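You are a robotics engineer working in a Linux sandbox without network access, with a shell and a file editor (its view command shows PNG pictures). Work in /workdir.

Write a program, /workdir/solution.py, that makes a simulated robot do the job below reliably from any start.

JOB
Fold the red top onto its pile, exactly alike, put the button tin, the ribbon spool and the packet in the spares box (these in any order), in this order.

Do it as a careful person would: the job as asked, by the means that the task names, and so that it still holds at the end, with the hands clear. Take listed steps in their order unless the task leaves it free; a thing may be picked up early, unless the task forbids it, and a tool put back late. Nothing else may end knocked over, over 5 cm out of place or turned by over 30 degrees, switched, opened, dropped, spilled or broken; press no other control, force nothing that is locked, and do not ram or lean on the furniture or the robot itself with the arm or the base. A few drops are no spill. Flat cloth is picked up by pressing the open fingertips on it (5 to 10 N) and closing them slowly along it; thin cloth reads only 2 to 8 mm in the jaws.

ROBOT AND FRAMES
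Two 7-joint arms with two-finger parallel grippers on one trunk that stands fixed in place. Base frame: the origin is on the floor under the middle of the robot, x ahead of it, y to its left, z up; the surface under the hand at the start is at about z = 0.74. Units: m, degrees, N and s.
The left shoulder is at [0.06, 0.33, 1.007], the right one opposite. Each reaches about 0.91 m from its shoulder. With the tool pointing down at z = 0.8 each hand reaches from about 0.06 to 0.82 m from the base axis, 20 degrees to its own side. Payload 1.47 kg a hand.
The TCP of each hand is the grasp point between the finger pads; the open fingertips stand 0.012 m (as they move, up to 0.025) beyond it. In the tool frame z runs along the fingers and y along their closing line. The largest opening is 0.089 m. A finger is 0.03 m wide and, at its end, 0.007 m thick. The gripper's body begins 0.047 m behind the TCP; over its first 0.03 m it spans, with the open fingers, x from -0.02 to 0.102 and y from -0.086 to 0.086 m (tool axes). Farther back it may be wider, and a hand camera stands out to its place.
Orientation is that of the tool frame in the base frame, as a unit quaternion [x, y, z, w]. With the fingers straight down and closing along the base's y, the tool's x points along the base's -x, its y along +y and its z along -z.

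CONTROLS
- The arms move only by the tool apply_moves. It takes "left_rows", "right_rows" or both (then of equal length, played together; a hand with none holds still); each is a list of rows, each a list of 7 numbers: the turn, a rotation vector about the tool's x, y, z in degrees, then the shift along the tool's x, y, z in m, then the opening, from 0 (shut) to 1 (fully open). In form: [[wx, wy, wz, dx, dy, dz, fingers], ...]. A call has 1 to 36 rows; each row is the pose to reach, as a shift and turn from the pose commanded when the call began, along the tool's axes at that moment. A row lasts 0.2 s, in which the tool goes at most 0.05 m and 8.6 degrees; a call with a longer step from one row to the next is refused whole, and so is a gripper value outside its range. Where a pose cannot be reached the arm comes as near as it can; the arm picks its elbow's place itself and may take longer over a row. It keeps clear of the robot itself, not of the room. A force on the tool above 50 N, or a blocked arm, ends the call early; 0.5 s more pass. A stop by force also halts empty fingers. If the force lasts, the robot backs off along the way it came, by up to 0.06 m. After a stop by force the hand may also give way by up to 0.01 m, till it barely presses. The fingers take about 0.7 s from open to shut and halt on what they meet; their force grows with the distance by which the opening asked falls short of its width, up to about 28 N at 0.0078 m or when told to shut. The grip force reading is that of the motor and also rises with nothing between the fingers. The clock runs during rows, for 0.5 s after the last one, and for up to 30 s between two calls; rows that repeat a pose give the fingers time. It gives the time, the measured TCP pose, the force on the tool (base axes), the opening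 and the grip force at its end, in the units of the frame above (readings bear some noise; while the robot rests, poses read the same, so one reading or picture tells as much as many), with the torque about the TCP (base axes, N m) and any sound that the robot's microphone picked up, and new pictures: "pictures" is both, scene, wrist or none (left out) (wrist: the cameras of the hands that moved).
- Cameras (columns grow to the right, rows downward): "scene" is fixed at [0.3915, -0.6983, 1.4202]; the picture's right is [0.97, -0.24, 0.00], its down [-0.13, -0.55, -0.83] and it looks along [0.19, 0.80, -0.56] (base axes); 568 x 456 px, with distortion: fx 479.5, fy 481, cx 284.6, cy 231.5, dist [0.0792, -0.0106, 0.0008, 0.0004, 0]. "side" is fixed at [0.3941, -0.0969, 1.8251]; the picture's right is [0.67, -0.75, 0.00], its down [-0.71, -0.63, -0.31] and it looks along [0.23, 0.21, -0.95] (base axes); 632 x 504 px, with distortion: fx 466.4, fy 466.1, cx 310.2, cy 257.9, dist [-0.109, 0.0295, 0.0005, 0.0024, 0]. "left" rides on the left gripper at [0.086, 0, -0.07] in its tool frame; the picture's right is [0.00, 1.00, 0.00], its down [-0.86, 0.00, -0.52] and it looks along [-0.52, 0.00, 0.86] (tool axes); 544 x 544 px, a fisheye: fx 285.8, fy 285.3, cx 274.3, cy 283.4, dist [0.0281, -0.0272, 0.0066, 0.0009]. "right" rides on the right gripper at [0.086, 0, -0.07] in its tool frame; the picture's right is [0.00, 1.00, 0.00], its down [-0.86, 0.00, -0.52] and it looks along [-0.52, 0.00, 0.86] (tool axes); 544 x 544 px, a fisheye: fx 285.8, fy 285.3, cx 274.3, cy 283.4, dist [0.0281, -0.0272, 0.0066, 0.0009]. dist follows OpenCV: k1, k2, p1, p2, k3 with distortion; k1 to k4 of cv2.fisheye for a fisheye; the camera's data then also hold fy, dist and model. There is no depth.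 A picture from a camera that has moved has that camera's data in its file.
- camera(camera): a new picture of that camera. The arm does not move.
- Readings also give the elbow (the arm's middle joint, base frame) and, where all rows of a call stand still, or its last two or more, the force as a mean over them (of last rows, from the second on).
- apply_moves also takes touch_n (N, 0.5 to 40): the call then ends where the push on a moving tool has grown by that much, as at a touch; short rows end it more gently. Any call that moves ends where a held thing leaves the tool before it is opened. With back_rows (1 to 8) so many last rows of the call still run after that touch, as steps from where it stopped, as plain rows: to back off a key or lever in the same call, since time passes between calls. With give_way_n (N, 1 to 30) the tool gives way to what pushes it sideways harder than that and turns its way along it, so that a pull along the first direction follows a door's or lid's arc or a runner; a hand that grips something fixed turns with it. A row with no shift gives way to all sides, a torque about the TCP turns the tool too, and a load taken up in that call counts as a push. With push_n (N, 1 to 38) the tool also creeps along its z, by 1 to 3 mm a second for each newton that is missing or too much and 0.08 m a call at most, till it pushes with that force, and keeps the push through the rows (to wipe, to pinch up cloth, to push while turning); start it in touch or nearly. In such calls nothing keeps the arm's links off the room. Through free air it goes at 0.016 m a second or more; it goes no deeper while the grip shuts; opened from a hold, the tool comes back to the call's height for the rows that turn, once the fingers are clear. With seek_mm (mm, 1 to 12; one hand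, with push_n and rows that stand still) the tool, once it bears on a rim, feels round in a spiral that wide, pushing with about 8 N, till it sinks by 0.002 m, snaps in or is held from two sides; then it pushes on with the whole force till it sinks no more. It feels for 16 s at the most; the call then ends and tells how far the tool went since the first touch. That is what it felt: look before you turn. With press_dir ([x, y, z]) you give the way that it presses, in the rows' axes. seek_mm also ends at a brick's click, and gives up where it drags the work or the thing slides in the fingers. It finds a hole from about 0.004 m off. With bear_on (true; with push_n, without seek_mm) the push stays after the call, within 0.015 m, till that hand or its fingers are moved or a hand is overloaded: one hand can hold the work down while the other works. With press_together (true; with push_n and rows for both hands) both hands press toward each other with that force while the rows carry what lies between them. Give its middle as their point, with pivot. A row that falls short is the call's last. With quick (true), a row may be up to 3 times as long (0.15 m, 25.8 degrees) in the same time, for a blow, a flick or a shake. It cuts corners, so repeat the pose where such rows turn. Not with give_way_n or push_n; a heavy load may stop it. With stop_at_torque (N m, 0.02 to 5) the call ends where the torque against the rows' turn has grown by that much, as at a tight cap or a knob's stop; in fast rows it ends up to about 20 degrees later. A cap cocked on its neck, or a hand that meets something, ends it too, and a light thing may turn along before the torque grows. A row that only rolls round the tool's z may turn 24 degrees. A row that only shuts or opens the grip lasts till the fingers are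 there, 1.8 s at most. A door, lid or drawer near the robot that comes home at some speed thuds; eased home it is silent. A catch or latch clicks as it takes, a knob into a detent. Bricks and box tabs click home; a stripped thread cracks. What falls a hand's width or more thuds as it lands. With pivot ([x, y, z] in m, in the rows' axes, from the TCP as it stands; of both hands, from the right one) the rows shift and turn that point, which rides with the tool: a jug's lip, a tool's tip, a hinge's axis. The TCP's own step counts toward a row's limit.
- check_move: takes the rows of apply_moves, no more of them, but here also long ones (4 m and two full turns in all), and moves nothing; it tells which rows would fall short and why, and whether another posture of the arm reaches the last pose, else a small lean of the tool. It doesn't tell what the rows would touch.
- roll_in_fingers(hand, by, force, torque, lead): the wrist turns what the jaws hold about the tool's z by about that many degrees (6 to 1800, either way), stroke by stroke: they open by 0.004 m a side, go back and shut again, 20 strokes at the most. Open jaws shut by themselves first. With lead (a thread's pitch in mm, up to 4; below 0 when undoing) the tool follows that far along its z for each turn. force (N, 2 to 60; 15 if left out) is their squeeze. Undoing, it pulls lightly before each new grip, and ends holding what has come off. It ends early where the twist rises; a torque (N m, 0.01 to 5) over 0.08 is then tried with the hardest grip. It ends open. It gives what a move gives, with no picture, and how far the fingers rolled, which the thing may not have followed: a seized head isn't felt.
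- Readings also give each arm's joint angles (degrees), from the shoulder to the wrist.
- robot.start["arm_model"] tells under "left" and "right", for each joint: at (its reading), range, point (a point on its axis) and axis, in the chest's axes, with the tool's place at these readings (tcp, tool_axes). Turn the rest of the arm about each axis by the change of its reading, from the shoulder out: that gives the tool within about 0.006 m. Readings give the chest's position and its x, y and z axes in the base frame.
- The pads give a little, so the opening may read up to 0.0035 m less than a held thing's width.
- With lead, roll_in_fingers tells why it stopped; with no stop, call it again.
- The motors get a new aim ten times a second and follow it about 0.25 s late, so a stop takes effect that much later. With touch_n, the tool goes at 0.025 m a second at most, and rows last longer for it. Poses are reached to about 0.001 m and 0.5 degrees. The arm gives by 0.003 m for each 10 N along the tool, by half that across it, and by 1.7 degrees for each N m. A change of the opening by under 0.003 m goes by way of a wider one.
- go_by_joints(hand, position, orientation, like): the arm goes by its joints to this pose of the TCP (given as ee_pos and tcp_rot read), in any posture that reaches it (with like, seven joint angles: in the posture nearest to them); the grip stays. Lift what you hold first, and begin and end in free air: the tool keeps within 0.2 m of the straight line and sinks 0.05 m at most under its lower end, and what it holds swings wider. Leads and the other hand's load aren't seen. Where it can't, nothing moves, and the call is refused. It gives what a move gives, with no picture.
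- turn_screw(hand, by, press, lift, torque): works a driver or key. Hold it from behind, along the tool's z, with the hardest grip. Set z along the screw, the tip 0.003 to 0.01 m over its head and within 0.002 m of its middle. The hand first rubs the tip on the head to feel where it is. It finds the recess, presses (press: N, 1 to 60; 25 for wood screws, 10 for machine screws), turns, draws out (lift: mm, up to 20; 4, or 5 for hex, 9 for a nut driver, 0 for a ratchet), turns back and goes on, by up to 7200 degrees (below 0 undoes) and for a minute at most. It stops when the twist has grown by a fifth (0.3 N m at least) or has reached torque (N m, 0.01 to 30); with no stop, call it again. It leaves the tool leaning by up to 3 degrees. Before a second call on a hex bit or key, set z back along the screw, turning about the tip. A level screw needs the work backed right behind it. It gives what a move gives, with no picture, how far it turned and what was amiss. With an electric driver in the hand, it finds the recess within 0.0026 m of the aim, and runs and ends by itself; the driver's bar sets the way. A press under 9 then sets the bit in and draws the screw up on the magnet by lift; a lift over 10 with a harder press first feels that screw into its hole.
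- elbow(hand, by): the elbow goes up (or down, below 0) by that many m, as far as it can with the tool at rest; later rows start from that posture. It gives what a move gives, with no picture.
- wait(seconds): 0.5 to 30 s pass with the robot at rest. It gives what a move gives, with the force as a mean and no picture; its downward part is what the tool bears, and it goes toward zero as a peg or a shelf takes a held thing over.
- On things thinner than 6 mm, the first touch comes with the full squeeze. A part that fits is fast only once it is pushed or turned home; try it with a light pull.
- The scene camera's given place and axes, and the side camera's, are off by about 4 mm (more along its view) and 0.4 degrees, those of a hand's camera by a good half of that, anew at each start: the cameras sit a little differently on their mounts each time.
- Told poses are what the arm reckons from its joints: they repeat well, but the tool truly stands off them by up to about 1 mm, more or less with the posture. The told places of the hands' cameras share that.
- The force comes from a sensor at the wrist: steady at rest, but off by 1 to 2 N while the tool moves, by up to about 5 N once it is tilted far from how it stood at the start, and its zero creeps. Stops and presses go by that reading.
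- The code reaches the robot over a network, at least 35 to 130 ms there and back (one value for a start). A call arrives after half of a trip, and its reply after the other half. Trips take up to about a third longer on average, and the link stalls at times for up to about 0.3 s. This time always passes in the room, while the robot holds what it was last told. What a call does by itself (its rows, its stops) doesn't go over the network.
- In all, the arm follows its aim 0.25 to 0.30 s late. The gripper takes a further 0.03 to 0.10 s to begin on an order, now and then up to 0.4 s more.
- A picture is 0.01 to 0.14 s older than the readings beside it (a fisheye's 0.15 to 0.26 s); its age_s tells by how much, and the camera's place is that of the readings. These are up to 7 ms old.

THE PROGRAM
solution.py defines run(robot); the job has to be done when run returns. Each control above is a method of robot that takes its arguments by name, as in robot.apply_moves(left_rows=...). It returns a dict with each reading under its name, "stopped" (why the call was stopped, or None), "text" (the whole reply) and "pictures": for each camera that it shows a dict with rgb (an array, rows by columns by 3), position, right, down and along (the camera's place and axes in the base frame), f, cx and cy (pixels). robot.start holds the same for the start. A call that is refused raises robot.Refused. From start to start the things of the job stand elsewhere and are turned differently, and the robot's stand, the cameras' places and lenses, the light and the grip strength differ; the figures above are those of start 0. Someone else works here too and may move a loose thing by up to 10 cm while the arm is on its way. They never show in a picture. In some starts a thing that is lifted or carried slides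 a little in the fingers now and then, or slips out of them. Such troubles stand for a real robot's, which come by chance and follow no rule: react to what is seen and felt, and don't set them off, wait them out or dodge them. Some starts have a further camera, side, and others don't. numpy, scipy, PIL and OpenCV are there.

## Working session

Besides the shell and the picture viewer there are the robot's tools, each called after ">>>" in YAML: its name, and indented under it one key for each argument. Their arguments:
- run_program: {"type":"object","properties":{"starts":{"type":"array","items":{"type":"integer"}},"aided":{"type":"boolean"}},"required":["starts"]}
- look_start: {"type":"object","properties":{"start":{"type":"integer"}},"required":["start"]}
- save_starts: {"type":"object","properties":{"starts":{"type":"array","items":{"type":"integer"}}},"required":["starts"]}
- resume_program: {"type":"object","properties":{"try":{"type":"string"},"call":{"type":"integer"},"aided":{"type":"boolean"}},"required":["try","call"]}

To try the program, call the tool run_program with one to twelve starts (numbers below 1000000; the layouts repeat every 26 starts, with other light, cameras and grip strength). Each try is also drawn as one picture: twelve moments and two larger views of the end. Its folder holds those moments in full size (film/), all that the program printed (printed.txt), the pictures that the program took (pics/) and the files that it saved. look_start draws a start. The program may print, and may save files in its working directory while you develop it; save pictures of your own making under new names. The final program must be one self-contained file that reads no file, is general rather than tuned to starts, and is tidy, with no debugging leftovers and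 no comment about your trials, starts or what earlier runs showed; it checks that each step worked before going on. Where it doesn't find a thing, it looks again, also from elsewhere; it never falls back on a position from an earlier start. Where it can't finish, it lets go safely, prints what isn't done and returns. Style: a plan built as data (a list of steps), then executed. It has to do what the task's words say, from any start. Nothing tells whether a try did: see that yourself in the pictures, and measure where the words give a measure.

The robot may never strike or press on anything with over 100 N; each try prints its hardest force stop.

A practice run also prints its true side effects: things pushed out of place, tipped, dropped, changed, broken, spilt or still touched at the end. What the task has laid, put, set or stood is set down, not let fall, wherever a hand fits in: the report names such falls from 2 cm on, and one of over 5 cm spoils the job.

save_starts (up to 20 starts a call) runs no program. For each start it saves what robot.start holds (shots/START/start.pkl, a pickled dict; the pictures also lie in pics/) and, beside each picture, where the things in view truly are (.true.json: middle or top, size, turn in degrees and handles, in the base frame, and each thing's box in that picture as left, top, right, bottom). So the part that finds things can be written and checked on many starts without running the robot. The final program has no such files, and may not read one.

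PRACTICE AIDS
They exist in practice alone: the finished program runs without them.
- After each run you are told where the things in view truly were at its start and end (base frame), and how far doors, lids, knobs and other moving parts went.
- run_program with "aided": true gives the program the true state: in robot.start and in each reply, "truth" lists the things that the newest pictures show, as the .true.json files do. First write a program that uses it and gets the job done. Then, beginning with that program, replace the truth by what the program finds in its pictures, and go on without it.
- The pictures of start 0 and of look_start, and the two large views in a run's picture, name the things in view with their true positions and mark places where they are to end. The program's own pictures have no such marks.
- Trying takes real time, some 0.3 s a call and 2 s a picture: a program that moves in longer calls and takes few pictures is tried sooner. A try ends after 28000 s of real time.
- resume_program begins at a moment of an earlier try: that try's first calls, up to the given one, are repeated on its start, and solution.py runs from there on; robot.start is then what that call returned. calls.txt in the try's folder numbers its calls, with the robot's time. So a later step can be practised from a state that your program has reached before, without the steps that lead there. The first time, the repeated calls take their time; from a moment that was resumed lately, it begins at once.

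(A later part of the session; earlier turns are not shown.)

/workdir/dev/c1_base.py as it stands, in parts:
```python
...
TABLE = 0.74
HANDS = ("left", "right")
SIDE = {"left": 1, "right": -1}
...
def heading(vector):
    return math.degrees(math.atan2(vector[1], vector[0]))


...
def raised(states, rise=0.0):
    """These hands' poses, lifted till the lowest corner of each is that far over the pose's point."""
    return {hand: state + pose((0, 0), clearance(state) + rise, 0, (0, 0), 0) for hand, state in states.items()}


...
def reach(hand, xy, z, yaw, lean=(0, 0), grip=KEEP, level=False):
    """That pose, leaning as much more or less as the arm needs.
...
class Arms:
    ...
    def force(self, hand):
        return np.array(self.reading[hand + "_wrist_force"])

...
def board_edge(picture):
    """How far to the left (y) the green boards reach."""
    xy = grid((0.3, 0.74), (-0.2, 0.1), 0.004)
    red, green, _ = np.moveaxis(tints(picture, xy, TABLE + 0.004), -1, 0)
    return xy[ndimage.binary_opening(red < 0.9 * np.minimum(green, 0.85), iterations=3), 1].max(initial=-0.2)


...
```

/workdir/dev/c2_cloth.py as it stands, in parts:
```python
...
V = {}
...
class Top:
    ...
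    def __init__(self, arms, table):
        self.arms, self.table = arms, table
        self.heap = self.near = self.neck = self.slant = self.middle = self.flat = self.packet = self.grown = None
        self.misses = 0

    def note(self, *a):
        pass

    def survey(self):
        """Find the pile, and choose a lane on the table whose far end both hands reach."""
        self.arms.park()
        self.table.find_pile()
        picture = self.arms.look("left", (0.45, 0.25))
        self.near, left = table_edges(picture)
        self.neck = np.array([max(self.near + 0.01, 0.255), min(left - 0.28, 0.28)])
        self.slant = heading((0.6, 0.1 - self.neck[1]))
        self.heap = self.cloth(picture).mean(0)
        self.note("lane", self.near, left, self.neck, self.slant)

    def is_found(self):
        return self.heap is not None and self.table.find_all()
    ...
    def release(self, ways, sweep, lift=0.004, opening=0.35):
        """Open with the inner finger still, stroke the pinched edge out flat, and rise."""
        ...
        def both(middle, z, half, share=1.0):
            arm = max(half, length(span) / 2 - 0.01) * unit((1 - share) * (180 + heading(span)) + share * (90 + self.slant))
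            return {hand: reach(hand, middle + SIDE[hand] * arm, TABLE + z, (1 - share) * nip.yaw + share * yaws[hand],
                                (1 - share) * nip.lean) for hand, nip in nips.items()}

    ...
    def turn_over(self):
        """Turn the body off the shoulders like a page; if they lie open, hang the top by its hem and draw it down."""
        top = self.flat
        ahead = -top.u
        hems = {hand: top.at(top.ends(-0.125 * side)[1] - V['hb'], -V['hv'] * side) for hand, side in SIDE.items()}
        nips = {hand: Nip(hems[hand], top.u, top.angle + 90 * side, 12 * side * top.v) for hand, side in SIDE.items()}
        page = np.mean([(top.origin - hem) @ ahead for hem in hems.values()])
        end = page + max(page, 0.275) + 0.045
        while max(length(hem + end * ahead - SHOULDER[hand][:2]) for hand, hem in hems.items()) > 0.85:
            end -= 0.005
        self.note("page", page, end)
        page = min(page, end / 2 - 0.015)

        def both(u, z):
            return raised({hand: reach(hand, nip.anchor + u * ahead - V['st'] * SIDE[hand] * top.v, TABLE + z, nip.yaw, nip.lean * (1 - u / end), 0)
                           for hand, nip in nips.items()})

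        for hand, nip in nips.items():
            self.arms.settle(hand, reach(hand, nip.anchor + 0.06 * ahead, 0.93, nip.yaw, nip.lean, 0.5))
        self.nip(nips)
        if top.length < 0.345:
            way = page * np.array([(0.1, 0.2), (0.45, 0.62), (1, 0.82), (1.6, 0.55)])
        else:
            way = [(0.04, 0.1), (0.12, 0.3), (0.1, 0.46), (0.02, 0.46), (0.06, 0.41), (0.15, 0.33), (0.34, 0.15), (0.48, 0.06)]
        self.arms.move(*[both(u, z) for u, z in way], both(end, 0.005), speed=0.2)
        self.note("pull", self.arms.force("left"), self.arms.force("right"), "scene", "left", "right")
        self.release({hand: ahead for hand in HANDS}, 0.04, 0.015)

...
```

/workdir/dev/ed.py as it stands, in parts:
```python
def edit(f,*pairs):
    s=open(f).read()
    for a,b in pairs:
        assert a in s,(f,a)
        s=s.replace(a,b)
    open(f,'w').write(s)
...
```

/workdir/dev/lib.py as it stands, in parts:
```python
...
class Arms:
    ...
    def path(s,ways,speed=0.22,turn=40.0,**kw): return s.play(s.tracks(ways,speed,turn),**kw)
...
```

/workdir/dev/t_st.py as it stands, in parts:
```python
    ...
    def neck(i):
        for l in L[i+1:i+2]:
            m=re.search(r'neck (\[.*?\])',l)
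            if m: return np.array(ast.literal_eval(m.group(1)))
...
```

```bash
cd /workdir/dev; cat c1_base.py c1b_things.py
```

```text
"""Fold the red top onto its pile, then put the three spares into the spares box."""
import math
from collections import namedtuple
from contextlib import suppress
from itertools import chain, product

import cv2
import numpy as np
from scipy import ndimage
from scipy.spatial.transform import Rotation

TABLE = 0.74
HANDS = ("left", "right")
SIDE = {"left": 1, "right": -1}
SHOULDER = {hand: np.array([0.06, 0.33 * side, 1.007]) for hand, side in SIDE.items()}
JAW = 0.089  # largest opening
TIP = 0.024  # the shut fingertips stand this far beyond the TCP
KEEP = math.nan  # in a waypoint: leave this number as it is


class Trouble(Exception):
    """A step did not go as planned."""


# ---------------------------------------------------------------- geometry

def unit(degrees):
    return np.array([math.cos(math.radians(degrees)), math.sin(math.radians(degrees))])


def heading(vector):
    return math.degrees(math.atan2(vector[1], vector[0]))


def length(vector):
    return float(np.linalg.norm(vector))


def turned(vector, degrees):
    return length(vector) * unit(heading(vector) + degrees)


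def wrap(degrees, period=360):
    return (degrees + period / 2) % period - period / 2


def pose(xy=(KEEP, KEEP), z=KEEP, yaw=KEEP, lean=(KEEP, KEEP), grip=KEEP):
    """A hand's pose: fingertip place, turn about the vertical, lean of the fingers, opening.

    At yaw 180 the fingers close along y and the camera is on the far side.
    The lean is a horizontal vector, in degrees, toward which the fingers point.
    """
    return np.array([*xy, z, yaw, *lean, grip], float)


def rotation(state):
    tilt = Rotation.from_rotvec([state[5], -state[4], 0], degrees=True)
    return tilt * Rotation.from_euler("z", state[3], degrees=True) * Rotation.from_quat([0, 1, 0, 0])


def tcp(state):
    return state[:3] - rotation(state).apply([0, 0, TIP])


def clearance(state):
    """How far the lowest corner of the fingertips lies under the pose's point."""
    half = state[6] * JAW / 2
    short = 0.054 - math.sqrt(0.055 ** 2 - (half - 0.009) ** 2)
    corners = [[a * 0.011, b * (half + 0.004), -short] for a in (-1, 1) for b in (-1, 1)]
    return -rotation(state).apply(corners)[:, 2].min()


def raised(states, rise=0.0):
    """These hands' poses, lifted till the lowest corner of each is that far over the pose's point."""
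    return {hand: state + pose((0, 0), clearance(state) + rise, 0, (0, 0), 0) for hand, state in states.items()}


def misfit(hand, state):
    """By how much a pose has the wrist too near to the shoulder, and by how much too far from it."""
    along = rotation(state).apply([0, 0, 1])
    arm = state[:3] - (TIP + 0.247) * along - SHOULDER[hand]
    stretch = math.hypot(arm @ along, length(arm - (arm @ along) * along) - 0.076)
    return max(0, 0.215 - length(arm)), max(0, stretch - 0.625)


def reach(hand, xy, z, yaw, lean=(0, 0), grip=KEEP, level=False):
    """That pose, leaning as much more or less as the arm needs.

    With level, both fingertips stay at one height, and the hand turns if that is not enough.
    """
    out = unit(heading(xy - SHOULDER[hand][:2]))

    def leaning(more, swing):
        way = unit(yaw + swing) * np.sign(unit(yaw + swing) @ out) if level else out
        return pose(xy, z, yaw + swing, turned(lean, swing) + more * way, grip)

    def strain(option):
        return sum(map(abs, option)) + 3000 * sum(misfit(hand, leaning(*option)))

    options = product(range(-10, 18, 2), range(-40, 41, 10)) if level else product(range(-20, 42, 2), [0])
    state = leaning(*min(options, key=strain)) if strain((0, 0)) > 0 else leaning(0, 0)
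    state[:2] -= out * max(0, misfit(hand, state)[1] - 0.005) * 1.1
    return state


# ---------------------------------------------------------------- moving

class Arms:
    """Moves both hands through waypoints given in the base frame."""

    def __init__(self, robot):
        self.robot = robot
        self.reading = robot.start
        self.state = {}
        for hand in HANDS:
            width = self.width(hand)
            self.state[hand] = pose(grip=min(1.0, width / JAW) if width > 0.015 else 0.0)
            self.measure(hand)

    def width(self, hand):
        return self.reading[hand + "_gripper_width"]

    def force(self, hand):
        return np.array(self.reading[hand + "_wrist_force"])

    def measure(self, hand):
        turn = Rotation.from_quat(self.reading[hand + "_tcp_rot"])
        along = turn.apply([0, 0, 1])
        place = self.reading[hand + "_ee_pos"] + TIP * along
        lean = math.degrees(math.acos(min(1.0, -along[2]))) * unit(heading(along))
        yaw = -(rotation(pose(yaw=0, lean=lean)).inv() * turn).as_rotvec(degrees=True)[2]
        about = heading(place - SHOULDER[hand]) + 180 + SIDE[hand] * self.reading[hand + "_joint angles"][6]
        self.state[hand] = pose(place[:2], place[2], about + wrap(yaw - about), lean, self.state[hand][6])

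    def rows(self, hand, track):
        origin, back = tcp(self.state[hand]), rotation(self.state[hand]).inv()
        return [np.r_[(back * rotation(state)).as_rotvec(degrees=True), back.apply(tcp(state) - origin),
                      np.clip(state[6], 0, 1)].tolist() for state in track]

    def tracks(self, waypoints, speed):
        now = {hand: self.state[hand] for hand in HANDS if any(hand in point for point in waypoints)}
        tracks = {hand: [] for hand in now}
        for point in waypoints:
            steps = {hand: np.nan_to_num(point.get(hand, pose()) - now[hand]) for hand in now}
            count = point.get("rows", 1)
            for step in steps.values():
                turn = math.hypot(abs(step[3]) + 0.4 * length(step[4:6]), length(step[4:6]))
                count = max(count, math.ceil(length(step[:3]) / (0.2 * point.get("speed", speed))), math.ceil(turn / 8))
            for hand, step in steps.items():
                tracks[hand] += [now[hand] + step * (i + 1) / count for i in range(count)]
                now[hand] = tracks[hand][-1]
        return tracks

    def move(self, *waypoints, speed=0.22, **options):
        """Each waypoint maps hands to poses; "rows" and "speed" in it slow that stretch down."""
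        tracks = self.tracks(waypoints, speed)
        for first in range(0, max(map(len, tracks.values())), 36):
            part = {hand: track[first:first + 36] for hand, track in tracks.items()}
            rows = {hand + "_rows": self.rows(hand, track) for hand, track in part.items()}
            self.reading = self.robot.apply_moves(**rows, **options)
            stopped = self.reading["stopped"]
            missed = max(length(tcp(track[-1]) - self.reading[hand + "_ee_pos"]) for hand, track in part.items())
            for hand, track in part.items():
                self.state[hand] = track[-1].copy()
                if stopped or missed > 0.012 or "push_n" in options:
                    self.measure(hand)
            if stopped and "touch_n" in options and "left the tool" not in stopped:
                return
            if stopped or (missed > 0.035 and "push_n" not in options):
                raise Trouble(stopped or "a hand fell short of its pose")

    def settle(self, hand, goal):
        """Go to a pose in free air by the joints, which also brings the elbow back upright."""
        side, bearing = SIDE[hand], heading(goal[:2] - SHOULDER[hand][:2])
        try:
            self.reading = self.robot.go_by_joints(
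                hand=hand, position=tcp(goal).tolist(), orientation=rotation(goal).as_quat().tolist(),
                like=[-side * bearing, -10, 0, 110, 0, 80, side * (goal[3] - 180 - bearing)])
            self.measure(hand)
        except self.robot.Refused:
            self.move({hand: goal})

    def rise(self, z):
        low = {hand: reach(hand, state[:2], z, state[3], state[4:6]) for hand, state in self.state.items() if state[2] < z}
        if low:
            self.move(low)

    def park(self):
        """Bring both arms back to an easy posture; one may have to wait for the other."""
        waiting = ["right", "left"]
        for hand in waiting * 2:
            if hand in waiting:
                with suppress(Trouble, self.robot.Refused):
                    self.settle(hand, parked(hand))
                    waiting.remove(hand)

    def lift_off(self):
        """Open both hands a little and raise them."""
        for _ in range(3):
            with suppress(Trouble, self.robot.Refused):
                self.move({hand: pose(z=state[2] + 0.005, grip=min(1, self.width(hand) / JAW + 0.12))
                           for hand, state in self.state.items()})
                return self.rise(0.9)

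    def let_go(self):
        """Set down whatever is held, and take the hands away."""
        holding = [hand for hand in HANDS if self.state[hand][6] == 0 and self.width(hand) > 0.001]
        if holding:
            with suppress(Trouble, self.robot.Refused):
                self.move({hand: pose(z=TABLE + 0.004) for hand in holding}, speed=0.1, touch_n=3)
        self.lift_off()
        self.park()

    def touch(self, hand, slow_from, lowest):
        """Go down till the hand meets something; tells the height of its fingertips then."""
        self.move({hand: pose(z=slow_from), "speed": 0.025}, {hand: pose(z=lowest), "speed": 0.01}, touch_n=3)
        return self.state[hand][2] - clearance(self.state[hand])

    def picture(self, hand):
        return self.robot.camera(camera=hand)["pictures"][hand]

    def look(self, hand, xy, z=1.13):
        """A picture from above a place, with the other hand out of the way."""
        goals = {arm: parked(arm) for arm in HANDS if arm != hand} | {hand: reach(hand, xy, z, 180, grip=1)}
        self.rise(0.9)
        if any(abs(self.reading[arm + "_joint angles"][2]) > 40 for arm in HANDS):
            self.park()
        if not all(np.allclose(self.state[arm], goal) for arm, goal in goals.items()):
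            self.move(goals, {hand: pose()})
        return self.picture(hand)


def parked(hand):
    return pose((0.44, 0.3 * SIDE[hand]), 1.05, 180, (0, 0), 1)


# ---------------------------------------------------------------- seeing

def project(picture, points):
    """Pixel places of base-frame points; far outside the picture where they aren't in view."""
    rays = np.asarray(points, float) - picture["position"]
    x, y, z = (rays @ np.asarray(picture[axis]) for axis in ("right", "down", "along"))
    radius = np.hypot(x, y) + 1e-12
    angle = np.arctan2(radius, z)
    scale = angle * np.polyval([*picture["dist"][3::-1], 1], angle ** 2) / radius
    pixels = np.stack([picture["f"] * scale * x + picture["cx"], picture["fy"] * scale * y + picture["cy"]], -1)
    return np.where(angle[..., None] < 1.2, pixels, -99).astype(np.float32)


def sample(picture, xy, z):
    """The picture's colours at a grid of places on the level z."""
    pixels = project(picture, np.dstack([xy, np.broadcast_to(z, xy.shape[:2])]))
    return cv2.remap(picture["rgb"].astype(np.float32), pixels[..., 0], pixels[..., 1], cv2.INTER_LINEAR)


def grid(x_range, y_range, step):
    return np.dstack(np.meshgrid(np.arange(*x_range, step), np.arange(*y_range, step), indexing="ij"))


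def table_colour(picture):
    colours = sample(picture, grid((0.3, 0.95), (-0.6, 0.42), 0.01), TABLE).reshape(-1, 3)
    colours = colours[colours.min(1) > 0]
    return np.median(colours[colours[:, 1] >= np.median(colours[:, 1])], axis=0)


def tints(picture, xy, z):
    """Colours as shares of the table's, which takes out the light and the camera's cast."""
    return sample(picture, xy, z) / table_colour(picture)


def red_patches(picture, z=TABLE + 0.004, x_range=(0.1, 0.96), y_range=(-0.65, 0.68), step=0.002):
    """The places covered by each piece of red cloth, as it would lie on the level z; largest first."""
    xy = grid(x_range, y_range, step)
    red, green, blue = np.moveaxis(cv2.GaussianBlur(tints(picture, xy, z), (0, 0), 0.7), -1, 0)
    mask = (red > 1.5 * green + 0.02) & (blue > 0.97 * green)
    labels, count = ndimage.label(ndimage.binary_opening(ndimage.binary_fill_holes(mask)))
    patches = [xy[labels == label] for label in range(1, count + 1)]
    return sorted((patch for patch in patches if len(patch) * step ** 2 > 0.008), key=len, reverse=True)


def farthest(points, way):
    """The point that lies farthest in a direction."""
    reach_out = points @ way
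    return points[reach_out > reach_out.max() - 0.002].mean(0)


def table_edges(picture):
    """The table's near edge (x) and its left edge (y)."""
    xy = grid((0.1, 0.75), (0.0, 0.75), 0.003)
    light = tints(picture, xy, TABLE)[..., 1]
    rises = np.median(light[3:90, :130] - light[:87, :130], axis=1)
    across = np.median(light[80:], axis=0)
    near = np.flatnonzero(rises > 0.4 * rises.max())[-1] + 1
    left = np.argmax(across[120:-3] - across[123:]) + 121
    return xy[near, 0, 0], xy[0, left, 1]


def board_edge(picture):
    """How far to the left (y) the green boards reach."""
    xy = grid((0.3, 0.74), (-0.2, 0.1), 0.004)
    red, green, _ = np.moveaxis(tints(picture, xy, TABLE + 0.004), -1, 0)
    return xy[ndimage.binary_opening(red < 0.9 * np.minimum(green, 0.85), iterations=3), 1].max(initial=-0.2)


def heap_ends(patch):
    """The two places of a heap that lie farthest apart, the nearer one first."""
    hull = cv2.convexHull(patch.astype(np.float32))[:, 0].astype(float)
    spans = np.linalg.norm(hull[:, None] - hull, axis=2)
    return sorted(hull[list(np.unravel_index(spans.argmax(), spans.shape))], key=lambda end: end[0])


def pattern(picture, patch, z):
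    """The places on a piece of red cloth where its yellow print shows."""
    places = patch[None, np.linalg.norm(patch - patch.mean(0), axis=1) < 0.085]
    red, green, blue = tints(picture, places, z)[0].T
    return places[0, (green > 1.25 * blue) & (red > 1.4 * blue)]


class Thing:
    """A rigid thing, known by its outline and by the looks of bands along it.

    A band is (look, from, to, weight), in metres outward from the outline. A find also has to
    pass proof(), and to lie apart from the thing named by unlike, for which it could be taken.
    """

    def __init__(self, name, size, level, least, *bands, proof=None, unlike=None):
        self.name, self.size, self.level, self.least, self.bands = name, size, TABLE + level, least, bands
        self.proof, self.unlike = proof, unlike
        self.angles = [0] if len(size) == 1 else range(0, 90, 3) if size[0] == size[1] else range(0, 180, 6)
        self.xy, self.angle = None, 0

    def outside(self, offsets, angle):
        """How far places, given from its middle, lie outside its outline."""
        if len(self.size) == 1:
            return np.linalg.norm(offsets, axis=-1) - self.size[0] / 2
        return (abs(offsets @ np.array([unit(angle), unit(angle + 90)]).T) - np.divide(self.size, 2)).max(-1)

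    def spot(self, picture, near=None, within=0.13):
        """Look for it in a picture and note its place; tells whether it was there."""
        step = 0.0025 if near is None else 0.001
        spans = [(0.25, 0.98), (-0.75, 0.5)] if near is None else np.add.outer(near, np.array([-1, 1]) * (within + self.size[0]))
        xy = grid(*spans, step)
        fields = looks(picture, xy, self.level)
        half = round((0.7 * self.size[0] + 0.01) / step) * step
        offsets = grid((-half, half + step / 2), (-half, half + step / 2), step)
        allowed = ndimage.minimum_filter(fields["seen"], round(1.2 * self.size[0] / step))
        if near is not None:
            allowed &= np.linalg.norm(xy - near, axis=2) < within
        if self.unlike and self.unlike.xy is not None:
            allowed &= np.linalg.norm(xy - self.unlike.xy, axis=2) > 0.022

        def side_fit(distance, way):
            facing = offsets @ way > 0.5 * np.linalg.norm(offsets, axis=2)
            masks = [facing * np.clip(np.minimum(distance - low, high - distance) / step + 0.5, 0, 1)
                     for _, low, high, _ in self.bands]
            return sum(cv2.filter2D(fields[look], -1, np.float32(weight * mask / mask.sum()))
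                       for (look, _, _, weight), mask in zip(self.bands, masks))

        def fit(angle):
            distance = self.outside(offsets, angle)
            sides = [side_fit(distance, unit(angle + turn)) for turn in range(0, 360, 90)]
            return allowed * (np.min(sides, axis=0) + np.mean(sides, axis=0)) / 2

        angle = max(self.angles[::2 if near is None else 1], key=lambda angle: fit(angle).max())
        scores = fit(angle)
        self.score = scores.max()
        best = xy.reshape(-1, 2)[scores.argmax()]
        if scores.max() < self.least or (self.proof and not self.proof(picture, best, self.level)):
            return False
        self.xy = xy[(scores > 0.85 * scores.max()) & (np.linalg.norm(xy - best, axis=2) < 0.02)].mean(0)
        self.angle = angle
        return True


class Pile(Thing):
    """Folded tops, measured by the places that they cover and by those of the topmost print."""

    def __init__(self, patch, level, printed):
        xy, angle, size = rectangle(patch)
        super().__init__("pile", size, level - TABLE, 0)
        self.xy, self.angle, self.patch, self.pattern = xy, angle, patch, printed


def looks(picture, xy, z):
    """How teal, how warm (wood or orange) and how white each place is."""
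    red, green, blue = np.moveaxis(cv2.GaussianBlur(tints(picture, xy, z), (0, 0), 0.6) + 1e-3, -1, 0)
    return {"teal": np.clip((0.76 * green - red) / 0.1, 0, 1),
            "warm": np.clip(np.minimum(red / blue - 1.2, 3 * (0.95 - blue / green)) / 0.3, 0, 1),
            "white": np.minimum(red, blue),
            "seen": green > 0.002}


def has_hub(picture, xy, z):
    """Whether a light disc with a dark middle lies at a place."""
    offsets = grid((-0.02, 0.02), (-0.02, 0.02), 0.001)
    radius, light = np.linalg.norm(offsets, axis=2), sample(picture, xy + offsets, z)[..., 1]
    return light[radius < 0.008].min() < 0.72 * np.percentile(light[abs(radius - 0.016) < 0.002], 15)


def spares():
    spool = Thing("ribbon spool", (0.044,), 0.029, 0.13,
                  ("white", -0.005, 0, 1), ("white", 0, 0.005, -1), ("warm", -0.005, 0, -0.5), proof=has_hub)
    tin = Thing("button tin", (0.04,), 0.018, 0.35, ("teal", -0.01, 0, 1), ("teal", 0, 0.01, -0.5))
    packet = Thing("packet", (0.055, 0.035), 0.025, 0.75,
                   ("warm", -0.004, 0, 0.8), ("warm", -1, -0.006, -1), ("white", -1, -0.006, 0.5), unlike=spool)
    return [spool, tin, packet]


def spares_box():
    return Thing("spares box", (0.14, 0.14), 0.043, 0.5, ("warm", -0.008, 0, 1), ("warm", 0, 0.008, -0.7))


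def rectangle(patch):
    """Middle, heading of the long side (the one nearest to ahead) and size of the rectangle around a patch."""
    middle, size, angle = cv2.minAreaRect(patch.astype(np.float32))
    return np.array(middle), wrap(angle + 90 * (size[1] > size[0]), 180), sorted(size, reverse=True)


def squareness(patch):
    return len(patch) * 0.002 ** 2 / np.prod(rectangle(patch)[2])


def level_at(xy, first, second):
    """The height of a patterned surface: the level on which two pictures of it agree best."""
    places = xy + grid((-0.07, 0.07), (-0.06, 0.06), 0.002)
    return max(np.arange(TABLE, TABLE + 0.16, 0.002), key=lambda z: np.corrcoef(
        [sample(picture, places, z)[..., 1].ravel() for picture in (first, second)])[0, 1])
```

```bash
cd /workdir/dev; cat c3_spares.py; cat hook.py; cat ed.py; diff old/v31/c2_cloth.py c2_cloth.py
```

```text
class Table:
    """What is known of the things on the table, and the handling of the small ones."""

    VIEWS = [("right", (0.6, -0.17)), ("left", (0.6, 0.15)), ("right", (0.6, -0.45)),
             ("right", (0.42, -0.15)), ("left", (0.44, 0.3))]
    PLACES = {"ribbon spool": (0.033, 0.023), "button tin": (-0.034, 0.024), "packet": (0, -0.027)}  # in the box

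    def __init__(self, arms):
        self.arms = arms
        self.spares, self.box = spares(), spares_box()
        self.pile = self.overview = None

    def note(self, *a):
        pass

    def views(self):
        return (self.arms.look(hand, xy, 1.1) for hand, xy in self.VIEWS)

    def find(self, *things):
        for picture in self.views():
            things = [thing for thing in things if not thing.spot(picture)]
            self.note("find")
            if not things:
                return picture
        raise Trouble(f"the {things[0].name} isn't in view")

    def view_pile(self, xy):
        """Measure the red cloth at a place, from beside it and from above."""
        beside = self.arms.look("right", xy + (0.09, 0.03), 1.05)
        above = self.arms.look("right", xy - (0.02, 0), 1.05)
        level = level_at(xy, beside, above)
        patches = red_patches(above, (level + (self.pile.level if self.pile else level)) / 2 - 0.003)
        if not patches:
            raise Trouble("the pile isn't in view")
        patch = min(patches, key=lambda other: length(other.mean(0) - xy))
        return Pile(patch, level, pattern(above, patch, level))

    def find_pile(self):
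        """The pile is the square one among the red things."""
        seen = (patch.mean(0) for picture in self.views() for patch in red_patches(picture, TABLE + 0.06)
                if squareness(patch) > 0.77)
        for xy in chain([self.pile.xy] if self.pile else [], seen):
            pile = self.view_pile(xy)
            self.note("pile", pile.xy, pile.angle, np.array(pile.size), pile.level, squareness(pile.patch))
            if squareness(pile.patch) > 0.86 and length(pile.xy - xy) < 0.05:
                self.pile = pile
                return
        raise Trouble("the pile isn't in view")

    def free_place(self, picture, hand, thing, taken):
        """A bare, even place near a thing that the hand reaches, away from where taken() is true."""
        xy = grid((0.42, 0.86), (self.pile.xy[1] - 0.2, 0.2), 0.004)
        fields = looks(picture, xy, TABLE + 0.01)
        uneven = ndimage.morphological_gradient(fields["white"], 3) > 0.12
        room = 0.004 * ndimage.distance_transform_edt(np.pad(~uneven & fields["seen"], 1))[1:-1, 1:-1]
        for other in [self.box, self.pile, *self.spares]:
            room = np.minimum(room, other.outside(xy - other.xy, other.angle) - 0.05 * (other is self.pile))
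        far = np.linalg.norm(xy - SHOULDER[hand][:2], axis=2) - 0.72
        cost = np.linalg.norm(xy - thing.xy, axis=2) - 12 * np.minimum(room, 0.058) + 4 * np.maximum(far, 0) + 9 * taken(xy)
        return xy.reshape(-1, 2)[cost.argmin()]

    def hold_on(self, hand, thing):
        """The turn of the hand that leaves it most room around a thing, and the thing's width that way."""
        easy = heading(thing.xy - SHOULDER[hand][:2]) + 180
        if len(thing.size) == 1:
            holds = [(easy + turn, thing.size[0]) for turn in range(-90, 91, 10)]
        else:
            holds = [(easy + wrap(thing.angle + 90 * turn - easy), thing.size[1 - turn % 2]) for turn in range(4)]

        def merit(hold):
            yaw, width = hold

            def points(along, across):
                return thing.xy + [a * side * unit(yaw + 90) - b * unit(yaw) for a in along for b in across for side in (-1, 1)]

            fingers = points(width / 2 + np.array([0.004, 0.012, 0.02, 0.028]), (-0.015, 0, 0.015))
            room = min(abs(other.outside(fingers - other.xy, other.angle)).min()
                       for other in [self.box, *self.spares] if other is not thing)
            body = self.pile.outside(points((0, 0.08), (-0.03, 0.04, 0.11)) - self.pile.xy, self.pile.angle).min()
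            return 3 * min(room, 0.015) + min(body, 0.02) - width - (abs(yaw - easy) / 300) ** 4

        return max(holds, key=merit)

    def close_look(self, hand, thing, over):
        """Find a thing from just above it, or from beside that if glare hides it."""
        for aside in (0, 0.06, -0.06):
            place = over[:2] + aside * unit(over[3] + 90)
            self.arms.move({hand: reach(hand, place, over[2] + abs(aside) / 2, over[3], over[4:6], over[6])}, {hand: pose()})
            if thing.spot(self.arms.picture(hand), thing.xy, 0.06):
                self.arms.move({hand: over})
                return
            self.note("gone", thing.name, thing.score)
        raise Trouble(f"the {thing.name} is no longer there")

    def pick(self, hand, thing):
        """Take a thing up; tells the pose in which it was gripped."""
        arms = self.arms
        for _ in range(4):
            expected = thing.xy
            yaw, width = self.hold_on(hand, thing)
            over = reach(hand, thing.xy, TABLE + 0.11, yaw, grip=min(1, (width + 0.026) / JAW))
            arms.move({hand: reach(hand, thing.xy, TABLE + 0.16, yaw)})
            self.close_look(hand, thing, over)
            self.note("over", thing.name, thing.xy - expected)
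            if length(thing.xy - expected) < 0.012:
                break
        over[:2], over[2] = thing.xy, TABLE + 0.045
        over[3] += wrap(thing.angle - yaw, 90) * (len(thing.size) > 1)
        arms.move({hand: over})
        ground = arms.touch(hand, TABLE + 0.012, TABLE - 0.012)
        if ground > TABLE + 0.014:
            self.note("landed", ground)
            raise Trouble(f"a finger came down on something beside the {thing.name}")
        over[6] = width / JAW
        over[2] = ground + 0.004 + clearance(over)
        arms.move({hand: pose(z=over[2])}, {hand: pose(grip=over[6] - 0.15), "rows": 4}, {hand: pose(grip=0)})
        self.note("gripped", ground)
        if not width - 0.022 < arms.width(hand) < width + 0.008:
            raise Trouble(f"the fingers didn't get the {thing.name}")
        return over, over[2] - ground

    def put(self, hand, held, xy, yaw, highest):
        """Carry what is held low over the table and set it down; tells whether it came low enough."""
        arms, (grasp, rise) = self.arms, held
        there = reach(hand, xy, TABLE + 0.056 + rise, yaw, turned(grasp[4:6], yaw - grasp[3]))
        arms.move({hand: pose(z=TABLE + 0.048 + rise)}, {hand: there}, speed=0.15)
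        self.note("carried")
        if arms.width(hand) < 0.012:
            raise Trouble("the hand is empty")
        arms.touch(hand, TABLE + 0.02 + rise, TABLE - 0.006 + rise)
        self.note("down", arms.state[hand][2] - rise)
        if arms.state[hand][2] - rise > highest:
            return False
        arms.move({hand: pose(z=arms.state[hand][2] + 0.001, grip=(arms.width(hand) + 0.011) / JAW), "rows": 2},
                  {hand: pose(), "rows": 3}, {hand: pose(z=TABLE + 0.07), "speed": 0.1})
        return True

    def carry(self, hand, thing, xy, angle=None):
        held = self.pick(hand, thing)
        yaw = held[0][3]
        if angle is not None:
            yaw = 180 + angle + wrap(yaw - thing.angle, 180) * (len(thing.size) > 1)
        if not self.put(hand, held, xy, yaw, TABLE + 0.028):
            self.put(hand, held, held[0][:2], held[0][3], math.inf)
            raise Trouble(f"the place for the {thing.name} wasn't free")
        thing.xy = xy

    def find_all(self):
        self.overview = self.find(self.box, *self.spares)
        return True

    def is_clear(self, taken):
        return self.find_all() and not any(taken(thing.xy) for thing in self.spares)

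    def clear(self, taken):
        """Move the spares aside that lie where taken() is true."""
        in_the_way = [thing for thing in self.spares if taken(thing.xy)]
        for thing in sorted(in_the_way, key=lambda thing: length(thing.xy - SHOULDER["right"][:2])):
            far = {hand: length(thing.xy - SHOULDER[hand][:2]) for hand in HANDS}
            hand = "left" if far["right"] > max(0.79, far["left"]) else "right"
            self.carry(hand, thing, self.free_place(self.overview, hand, thing, lambda xy: taken(xy, 0.025)))

    def is_boxed(self, thing):
        """Look into the box: tells whether the thing lies in it."""
        for _ in range(2):
            picture = self.arms.look("right", self.box.xy - (0.08, 0), 1.0)
            if self.box.spot(picture, self.box.xy, 0.05):
                seen = [spare for spare in self.spares if spare.spot(picture)]
                self.note("box")
                if thing not in seen:
                    self.find(thing)
                return self.box.outside(thing.xy - self.box.xy, self.box.angle) < -0.016
            self.find(self.box)
        raise Trouble("the spares box isn't in view")

    def put_away(self, thing):
        """Set a thing down at its place in the box, or across from that if it is taken."""
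        if not self.is_boxed(thing):
            angle = wrap(self.box.angle, 90)
            places = [self.box.xy + turned(np.multiply(self.PLACES[thing.name], mirror), angle)
                      for mirror in product((1, -1), repeat=2)]
            others = [other for other in self.spares if other is not thing]
            self.carry("right", thing, max(places, key=lambda xy: min(0.05, *(length(xy - other.xy) for other in others))), angle)
import time, traceback
def log(*a):
    with open('log.txt','a') as f: _print(*[np.round(v,3).tolist() if isinstance(v,(float,np.ndarray)) else v for v in a],file=f)
class Spy:
    def __init__(s,robot): s.r=robot; s.truth=robot.start.get('truth'); s.start=robot.start; s.Refused=robot.Refused; s.fresh=False; s.t0=time.time(); s.text=''
    def __getattr__(s,name):
        def call(**k):
            r=getattr(s.r,name)(**k)
            if r.get('truth'): s.truth=r['truth']; s.fresh|=name=='camera'
            if name=='apply_moves':
                t=[l for l in r['text'].split('\n') if l.strip() and not l.startswith(('left_','right_','chest','time'))]
                t=' '.join(t)
                if 'reach' in t or 'short' in t or (r['stopped'] and 'as was asked' not in t): log('   TEXT',t[:260],r['left_joint angles'],r['right_joint angles'])
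            return r
        return call
def note(self,tag,*a):
    A=self.arms; S=A.robot; r=A.reading
    for cam in ('scene','side','left','right'):
        if any(isinstance(x,str) and x==cam for x in a): S.camera(camera=cam)
    log(f"[{tag}] {r['time']:.0f}/{time.time()-S.t0:.0f}",*[f"{h[0]}:{np.round(A.state[h][:3],3).tolist()} y{A.state[h][3]:.0f} l{np.round(A.state[h][4:6]).astype(int).tolist()} Fz{A.force(h)[2]:.0f} w{A.width(h)*1000:.1f} j{r[h+'_joint angles'][2]:.0f}".replace(', ',',') for h in HANDS if A.width(h)<0.08],*a)
    if S.fresh:
        S.fresh=False; o=[]
        for t in S.truth:
            if isinstance(self,Table):
                for th in [self.box,*self.spares]:
                    if th.name==t['name'] and 'centre' in t and th.xy is not None and getattr(th,'score',None) is not None:
                        o.append(f"{th.name[-4:]} {th.score:.2f} {np.round((th.xy-t['centre'][:2])*1000).astype(int)}"+(f"a{wrap(th.angle-t['yaw'],90):.0f}" if len(th.size)>1 else '')+(f" t{t['tilt']}" if t['tilt'] else '')); th.score=None
            elif t['name']=='red top': log('   top',str(t['own_corners']).replace(' ',''),'neck',t['neck'],'open',t['lies_open'],'z',t['top_z']); tag=='end' and log('   corners',t['corners'],t['centre'])
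        if o: log('   ',' | '.join(o))
Top.note=Table.note=note
def which(robot): return min(KEYS,key=lambda k:np.linalg.norm(np.array(KEYS[k])-robot.start['left_ee_pos']))
_run=run; _attempt=attempt
def attempt(arms,step,action):
    r=_attempt(arms,step,action)
    if action==step.check and not r: log('TROUBLE check failed:',step.what)
    return r
_print=print
def print(*a): _print(*a); log('PRINT',*a)
def run(robot):
    try: main(Spy(robot))
    except Exception: log(traceback.format_exc()[-400:]); print('failed')
_move=Arms.move
def move(self,*w,**k):
    try: return _move(self,*w,**k)
    except Trouble as e:
        r=self.reading; log('   MOVE TROUBLE',e,*[(h,np.round(w[-1][h],3).tolist(),np.round(self.state[h],3).tolist(),r[h+'_joint angles'],r[h+'_wrist_force']) for h in HANDS if h in w[-1]]); raise
Arms.move=move
def edit(f,*pairs):
    s=open(f).read()
    for a,b in pairs:
        assert a in s,(f,a)
        s=s.replace(a,b)
    open(f,'w').write(s)
def between(f,a,b,new):
    s=open(f).read(); i=s.index(a); j=s.index(b,i); open(f,'w').write(s[:i]+new+s[j:])
4a5
> V = {}
55c56
<         """The middle of the notch that the collar makes in the outline, and its depth."""
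---
>         """The middle of the notch that the collar makes in the outline, if that is clear, and its depth."""
63c64
<         return cuts[list(pair)].mean(), depth(pair)
---
>         return cuts[list(pair)].mean() * (depth(pair) > 0.0085), depth(pair)
130a132
>         return down
196c198
<         hems = {hand: top.at(top.ends(-0.115 * side)[1] - 0.02, -0.125 * side) for hand, side in SIDE.items()}
---
>         hems = {hand: top.at(top.ends(-0.125 * side)[1] - V['hb'], -V['hv'] * side) for hand, side in SIDE.items()}
206c208
<             return raised({hand: reach(hand, nip.anchor + u * ahead, TABLE + z, nip.yaw, nip.lean * (1 - u / end), 0)
---
>             return raised({hand: reach(hand, nip.anchor + u * ahead - V['st'] * SIDE[hand] * top.v, TABLE + z, nip.yaw, nip.lean * (1 - u / end), 0)
216a219
>         self.note("pull", self.arms.force("left"), self.arms.force("right"), "scene", "left", "right")
247c250
<         if self.flat.length < 0.416 or self.flat.collar()[1] < 0.007:
---
>         if self.flat.length < 0.416 or self.flat.collar()[1] < 0.0088:
265c268
<         """Turn one side of the top inward, by the flap given for each hand; the right hand finishes first."""
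---
>         """Turn one side inward, by the flap given for each hand. A slanted pinch is mirrored in the crease."""
270c273,274
<             return reach(hand, anchor + share * (target - anchor), TABLE + peak + drop * (low - peak), yaw, lean * outward)
---
>             return reach(hand, anchor + share * (target - anchor), TABLE + peak + drop * (low - peak),
>                          yaw + (1 - 2 * share) * (taken[hand][3] - yaw), lean * outward)
273c277
<         self.nip({hand: Nip(flap.anchor, outward, yaw, UPRIGHT) for hand, flap in flaps.items()})
---
>         taken = self.nip({hand: Nip(flap.anchor, outward, yaw, UPRIGHT) for hand, flap in flaps.items()})
292,293c296
<         while u > 0.3 and length(top.at(u, 0.125 * side) - SHOULDER["right"][:2]) > 0.745:
<             u -= 0.005
---
>         u -= np.clip(1.3 * (length(top.at(u, 0.125 * side) - SHOULDER["right"][:2]) - 0.748), 0, V['most'])
320c323
<             target = top.at(top.length - 0.045, side * np.interp(v, (0.095, 0.15), (0.078, 0.054)))
---
>             target = top.at(min(u, top.length - 0.045), side * np.interp(v, (0.095, 0.15), (0.078, 0.054)))
373c376
<         goal = pile.xy - 0.5 * (length(front) - 0.205) * ahead + (0.007, -0.005)
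---
>         goal = pile.xy - 0.5 * (length(front) - 0.205) * ahead + (0.006, -0.004)
375d377
<         self.note("above", "left", "right")
378d379
<         self.note("laid", "left", "right")
```

```bash
cd /workdir/dev; mkdir -p old/v32; cp c1_base.py c1b_things.py c3_spares.py c2_cloth.py c4_plan.py old/v32/
cat > /tmp/e.py <<'EOF'
import sys; sys.path.insert(0,'/workdir/dev')
from ed import *
edit('c2_cloth.py',
 ("V = {}\n",""),
 ("[1] - V['hb'], -V['hv'] * side)","[1] - 0.02, -0.142 * side)"),
 ("""            return raised({hand: reach(hand, nip.anchor + u * ahead - V['st'] * SIDE[hand] * top.v, TABLE + z, nip.yaw, nip.lean * (1 - u / end), 0)
                           for hand, nip in nips.items()})
""","""            return raised({hand: reach(hand, nip.anchor + u * ahead - 0.006 * SIDE[hand] * top.v, TABLE + z,
                                       nip.yaw, nip.lean * (1 - u / end), 0) for hand, nip in nips.items()})
"""),
 ("both(end, 0.005), speed=0.2)","both(end, 0.012), speed=0.2)"),
 ("""        self.note("pull", self.arms.force("left"), self.arms.force("right"), "scene", "left", "right")
        self.release({hand: ahead for hand in HANDS}, 0.04, 0.015)
""","""        self.note("pull", self.arms.force("left"), self.arms.force("right"))
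        self.release({hand: ahead for hand in HANDS}, 0.04, 0.01)
"""),
 ("0, V['most'])","0, 0.055)"),
 ("self.heap = self.near = self.neck = self.slant = self.middle = self.flat = self.packet = self.grown = None",
  "self.heap = self.near = self.neck = self.slant = self.rest = self.middle = None\n        self.flat = self.packet = self.grown = None"),
 ("""        self.slant = heading((0.6, 0.1 - self.neck[1]))
""","""        self.slant = heading((0.6, 0.1 - self.neck[1]))
        self.rest = max(self.slant, heading((0.39, board_edge(picture) + 0.2 - self.neck[1])))
"""),
 ('self.neck, self.slant)\n\n    def is_found','self.neck, self.slant, self.rest, board_edge(picture))\n\n    def is_found'),
 ("""                  self.neck, self.slant)

    def is_near""","""                  self.neck, self.rest)

    def is_near"""),
)
edit('c1_base.py',("(0.44, 0.3 * SIDE[hand])","(0.44, 0.35 * SIDE[hand])"))
EOF
python /tmp/e.py; grep -n "slant" c2_cloth.py; for s in 8 34 22 24 50 11 37 41; do grep -h -E "^\[(lane|middle)\]" ../runs/032_start$s/log.txt | cut -c1-150; done
```

```text
76:        self.heap = self.near = self.neck = self.slant = self.rest = self.middle = None
90:        self.slant = heading((0.6, 0.1 - self.neck[1]))
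91:        self.rest = max(self.slant, heading((0.39, board_edge(picture) + 0.2 - self.neck[1])))
93:        self.note("lane", self.near, left, self.neck, self.slant, self.rest, board_edge(picture))
99:        return self.neck + (x - self.neck[0]) * unit(self.slant) / unit(self.slant)[0]
103:        width = np.interp((xy - self.neck) @ unit(self.slant), (0.4, 0.5), (0.29, 0.195))
104:        return (((xy - self.neck) @ unit(self.slant - 90) < width + margin)
149:        outward = {hand: unit(self.slant + 90 * side) for hand, side in SIDE.items()}
152:            nips = {hand: Nip(sleeve_end(patch, way), way, 180 + self.slant, UPRIGHT) for hand, way in outward.items()}
153:            yaws = {hand: 180 + self.slant for hand in HANDS}
159:            yaws = {"left": 60 + self.slant, "right": 220 + self.slant}
164:            arm = max(half, length(span) / 2 - 0.01) * unit((1 - share) * (180 + heading(span)) + share * (90 + self.slant))
183:        hem = self.lane(self.near - 0.155 * unit(self.slant)[1])
185:        arms.move(*[both(hem + u * unit(self.slant), z, half - 0.004) for u, z in way], speed=0.2)
190:        top = self.flat = Flat(self.see(self.lane(0.42)), 180 + self.slant).centred(0.53, 0.87)
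192:        return (abs(top.angle - 180 - self.slant) < 15 and top.length > 0.26
224:        top = self.flat = Flat(self.see(self.lane(x)), self.slant).centred(0.55, 0.85)
253:                      self.lane(0.41), self.slant)
269:        """Turn one side inward, by the flap given for each hand. A slanted pinch is mirrored in the crease."""
[lane] 14/30 0.187 0.633 [0.255, 0.28] -16.699
[middle] 201/1429 [0.095, 0.109, 0.021, 0.049, -0.057]
[lane] 14/28 0.19 0.624 [0.255, 0.28] -16.699
[middle] 218/1516 [0.119, 0.111, 0.025, -0.044, -0.002]
[lane] 14/29 0.19 0.627 [0.255, 0.28] -16.699
[middle] 200/1470 [0.087, 0.066, -0.131, -0.051, 0.01]
[lane] 14/27 0.19 0.63 [0.255, 0.28] -16.699
[middle] 195/1551 [0.103, 0.084, -0.126, -0.039, 0.017]
[lane] 14/29 0.193 0.63 [0.255, 0.28] -16.699
[middle] 191/1611 [0.091, 0.08, -0.141, -0.046, 0.006]
[lane] 14/29 0.289 0.582 [0.299, 0.28] -16.699
[middle] 182/1593 [0.043, 0.01, -0.044, 0.051, 0.02]
[lane] 14/28 0.286 0.573 [0.296, 0.28] -16.699
[middle] 156/1399 [0.035, 0.006, -0.049, 0.044, 0.014]
[lane] 14/30 0.241 0.429 [0.255, 0.149] -4.669
[middle] 120/1189 [-0.105, -0.065, -0.029, -0.145, -0.088]
```

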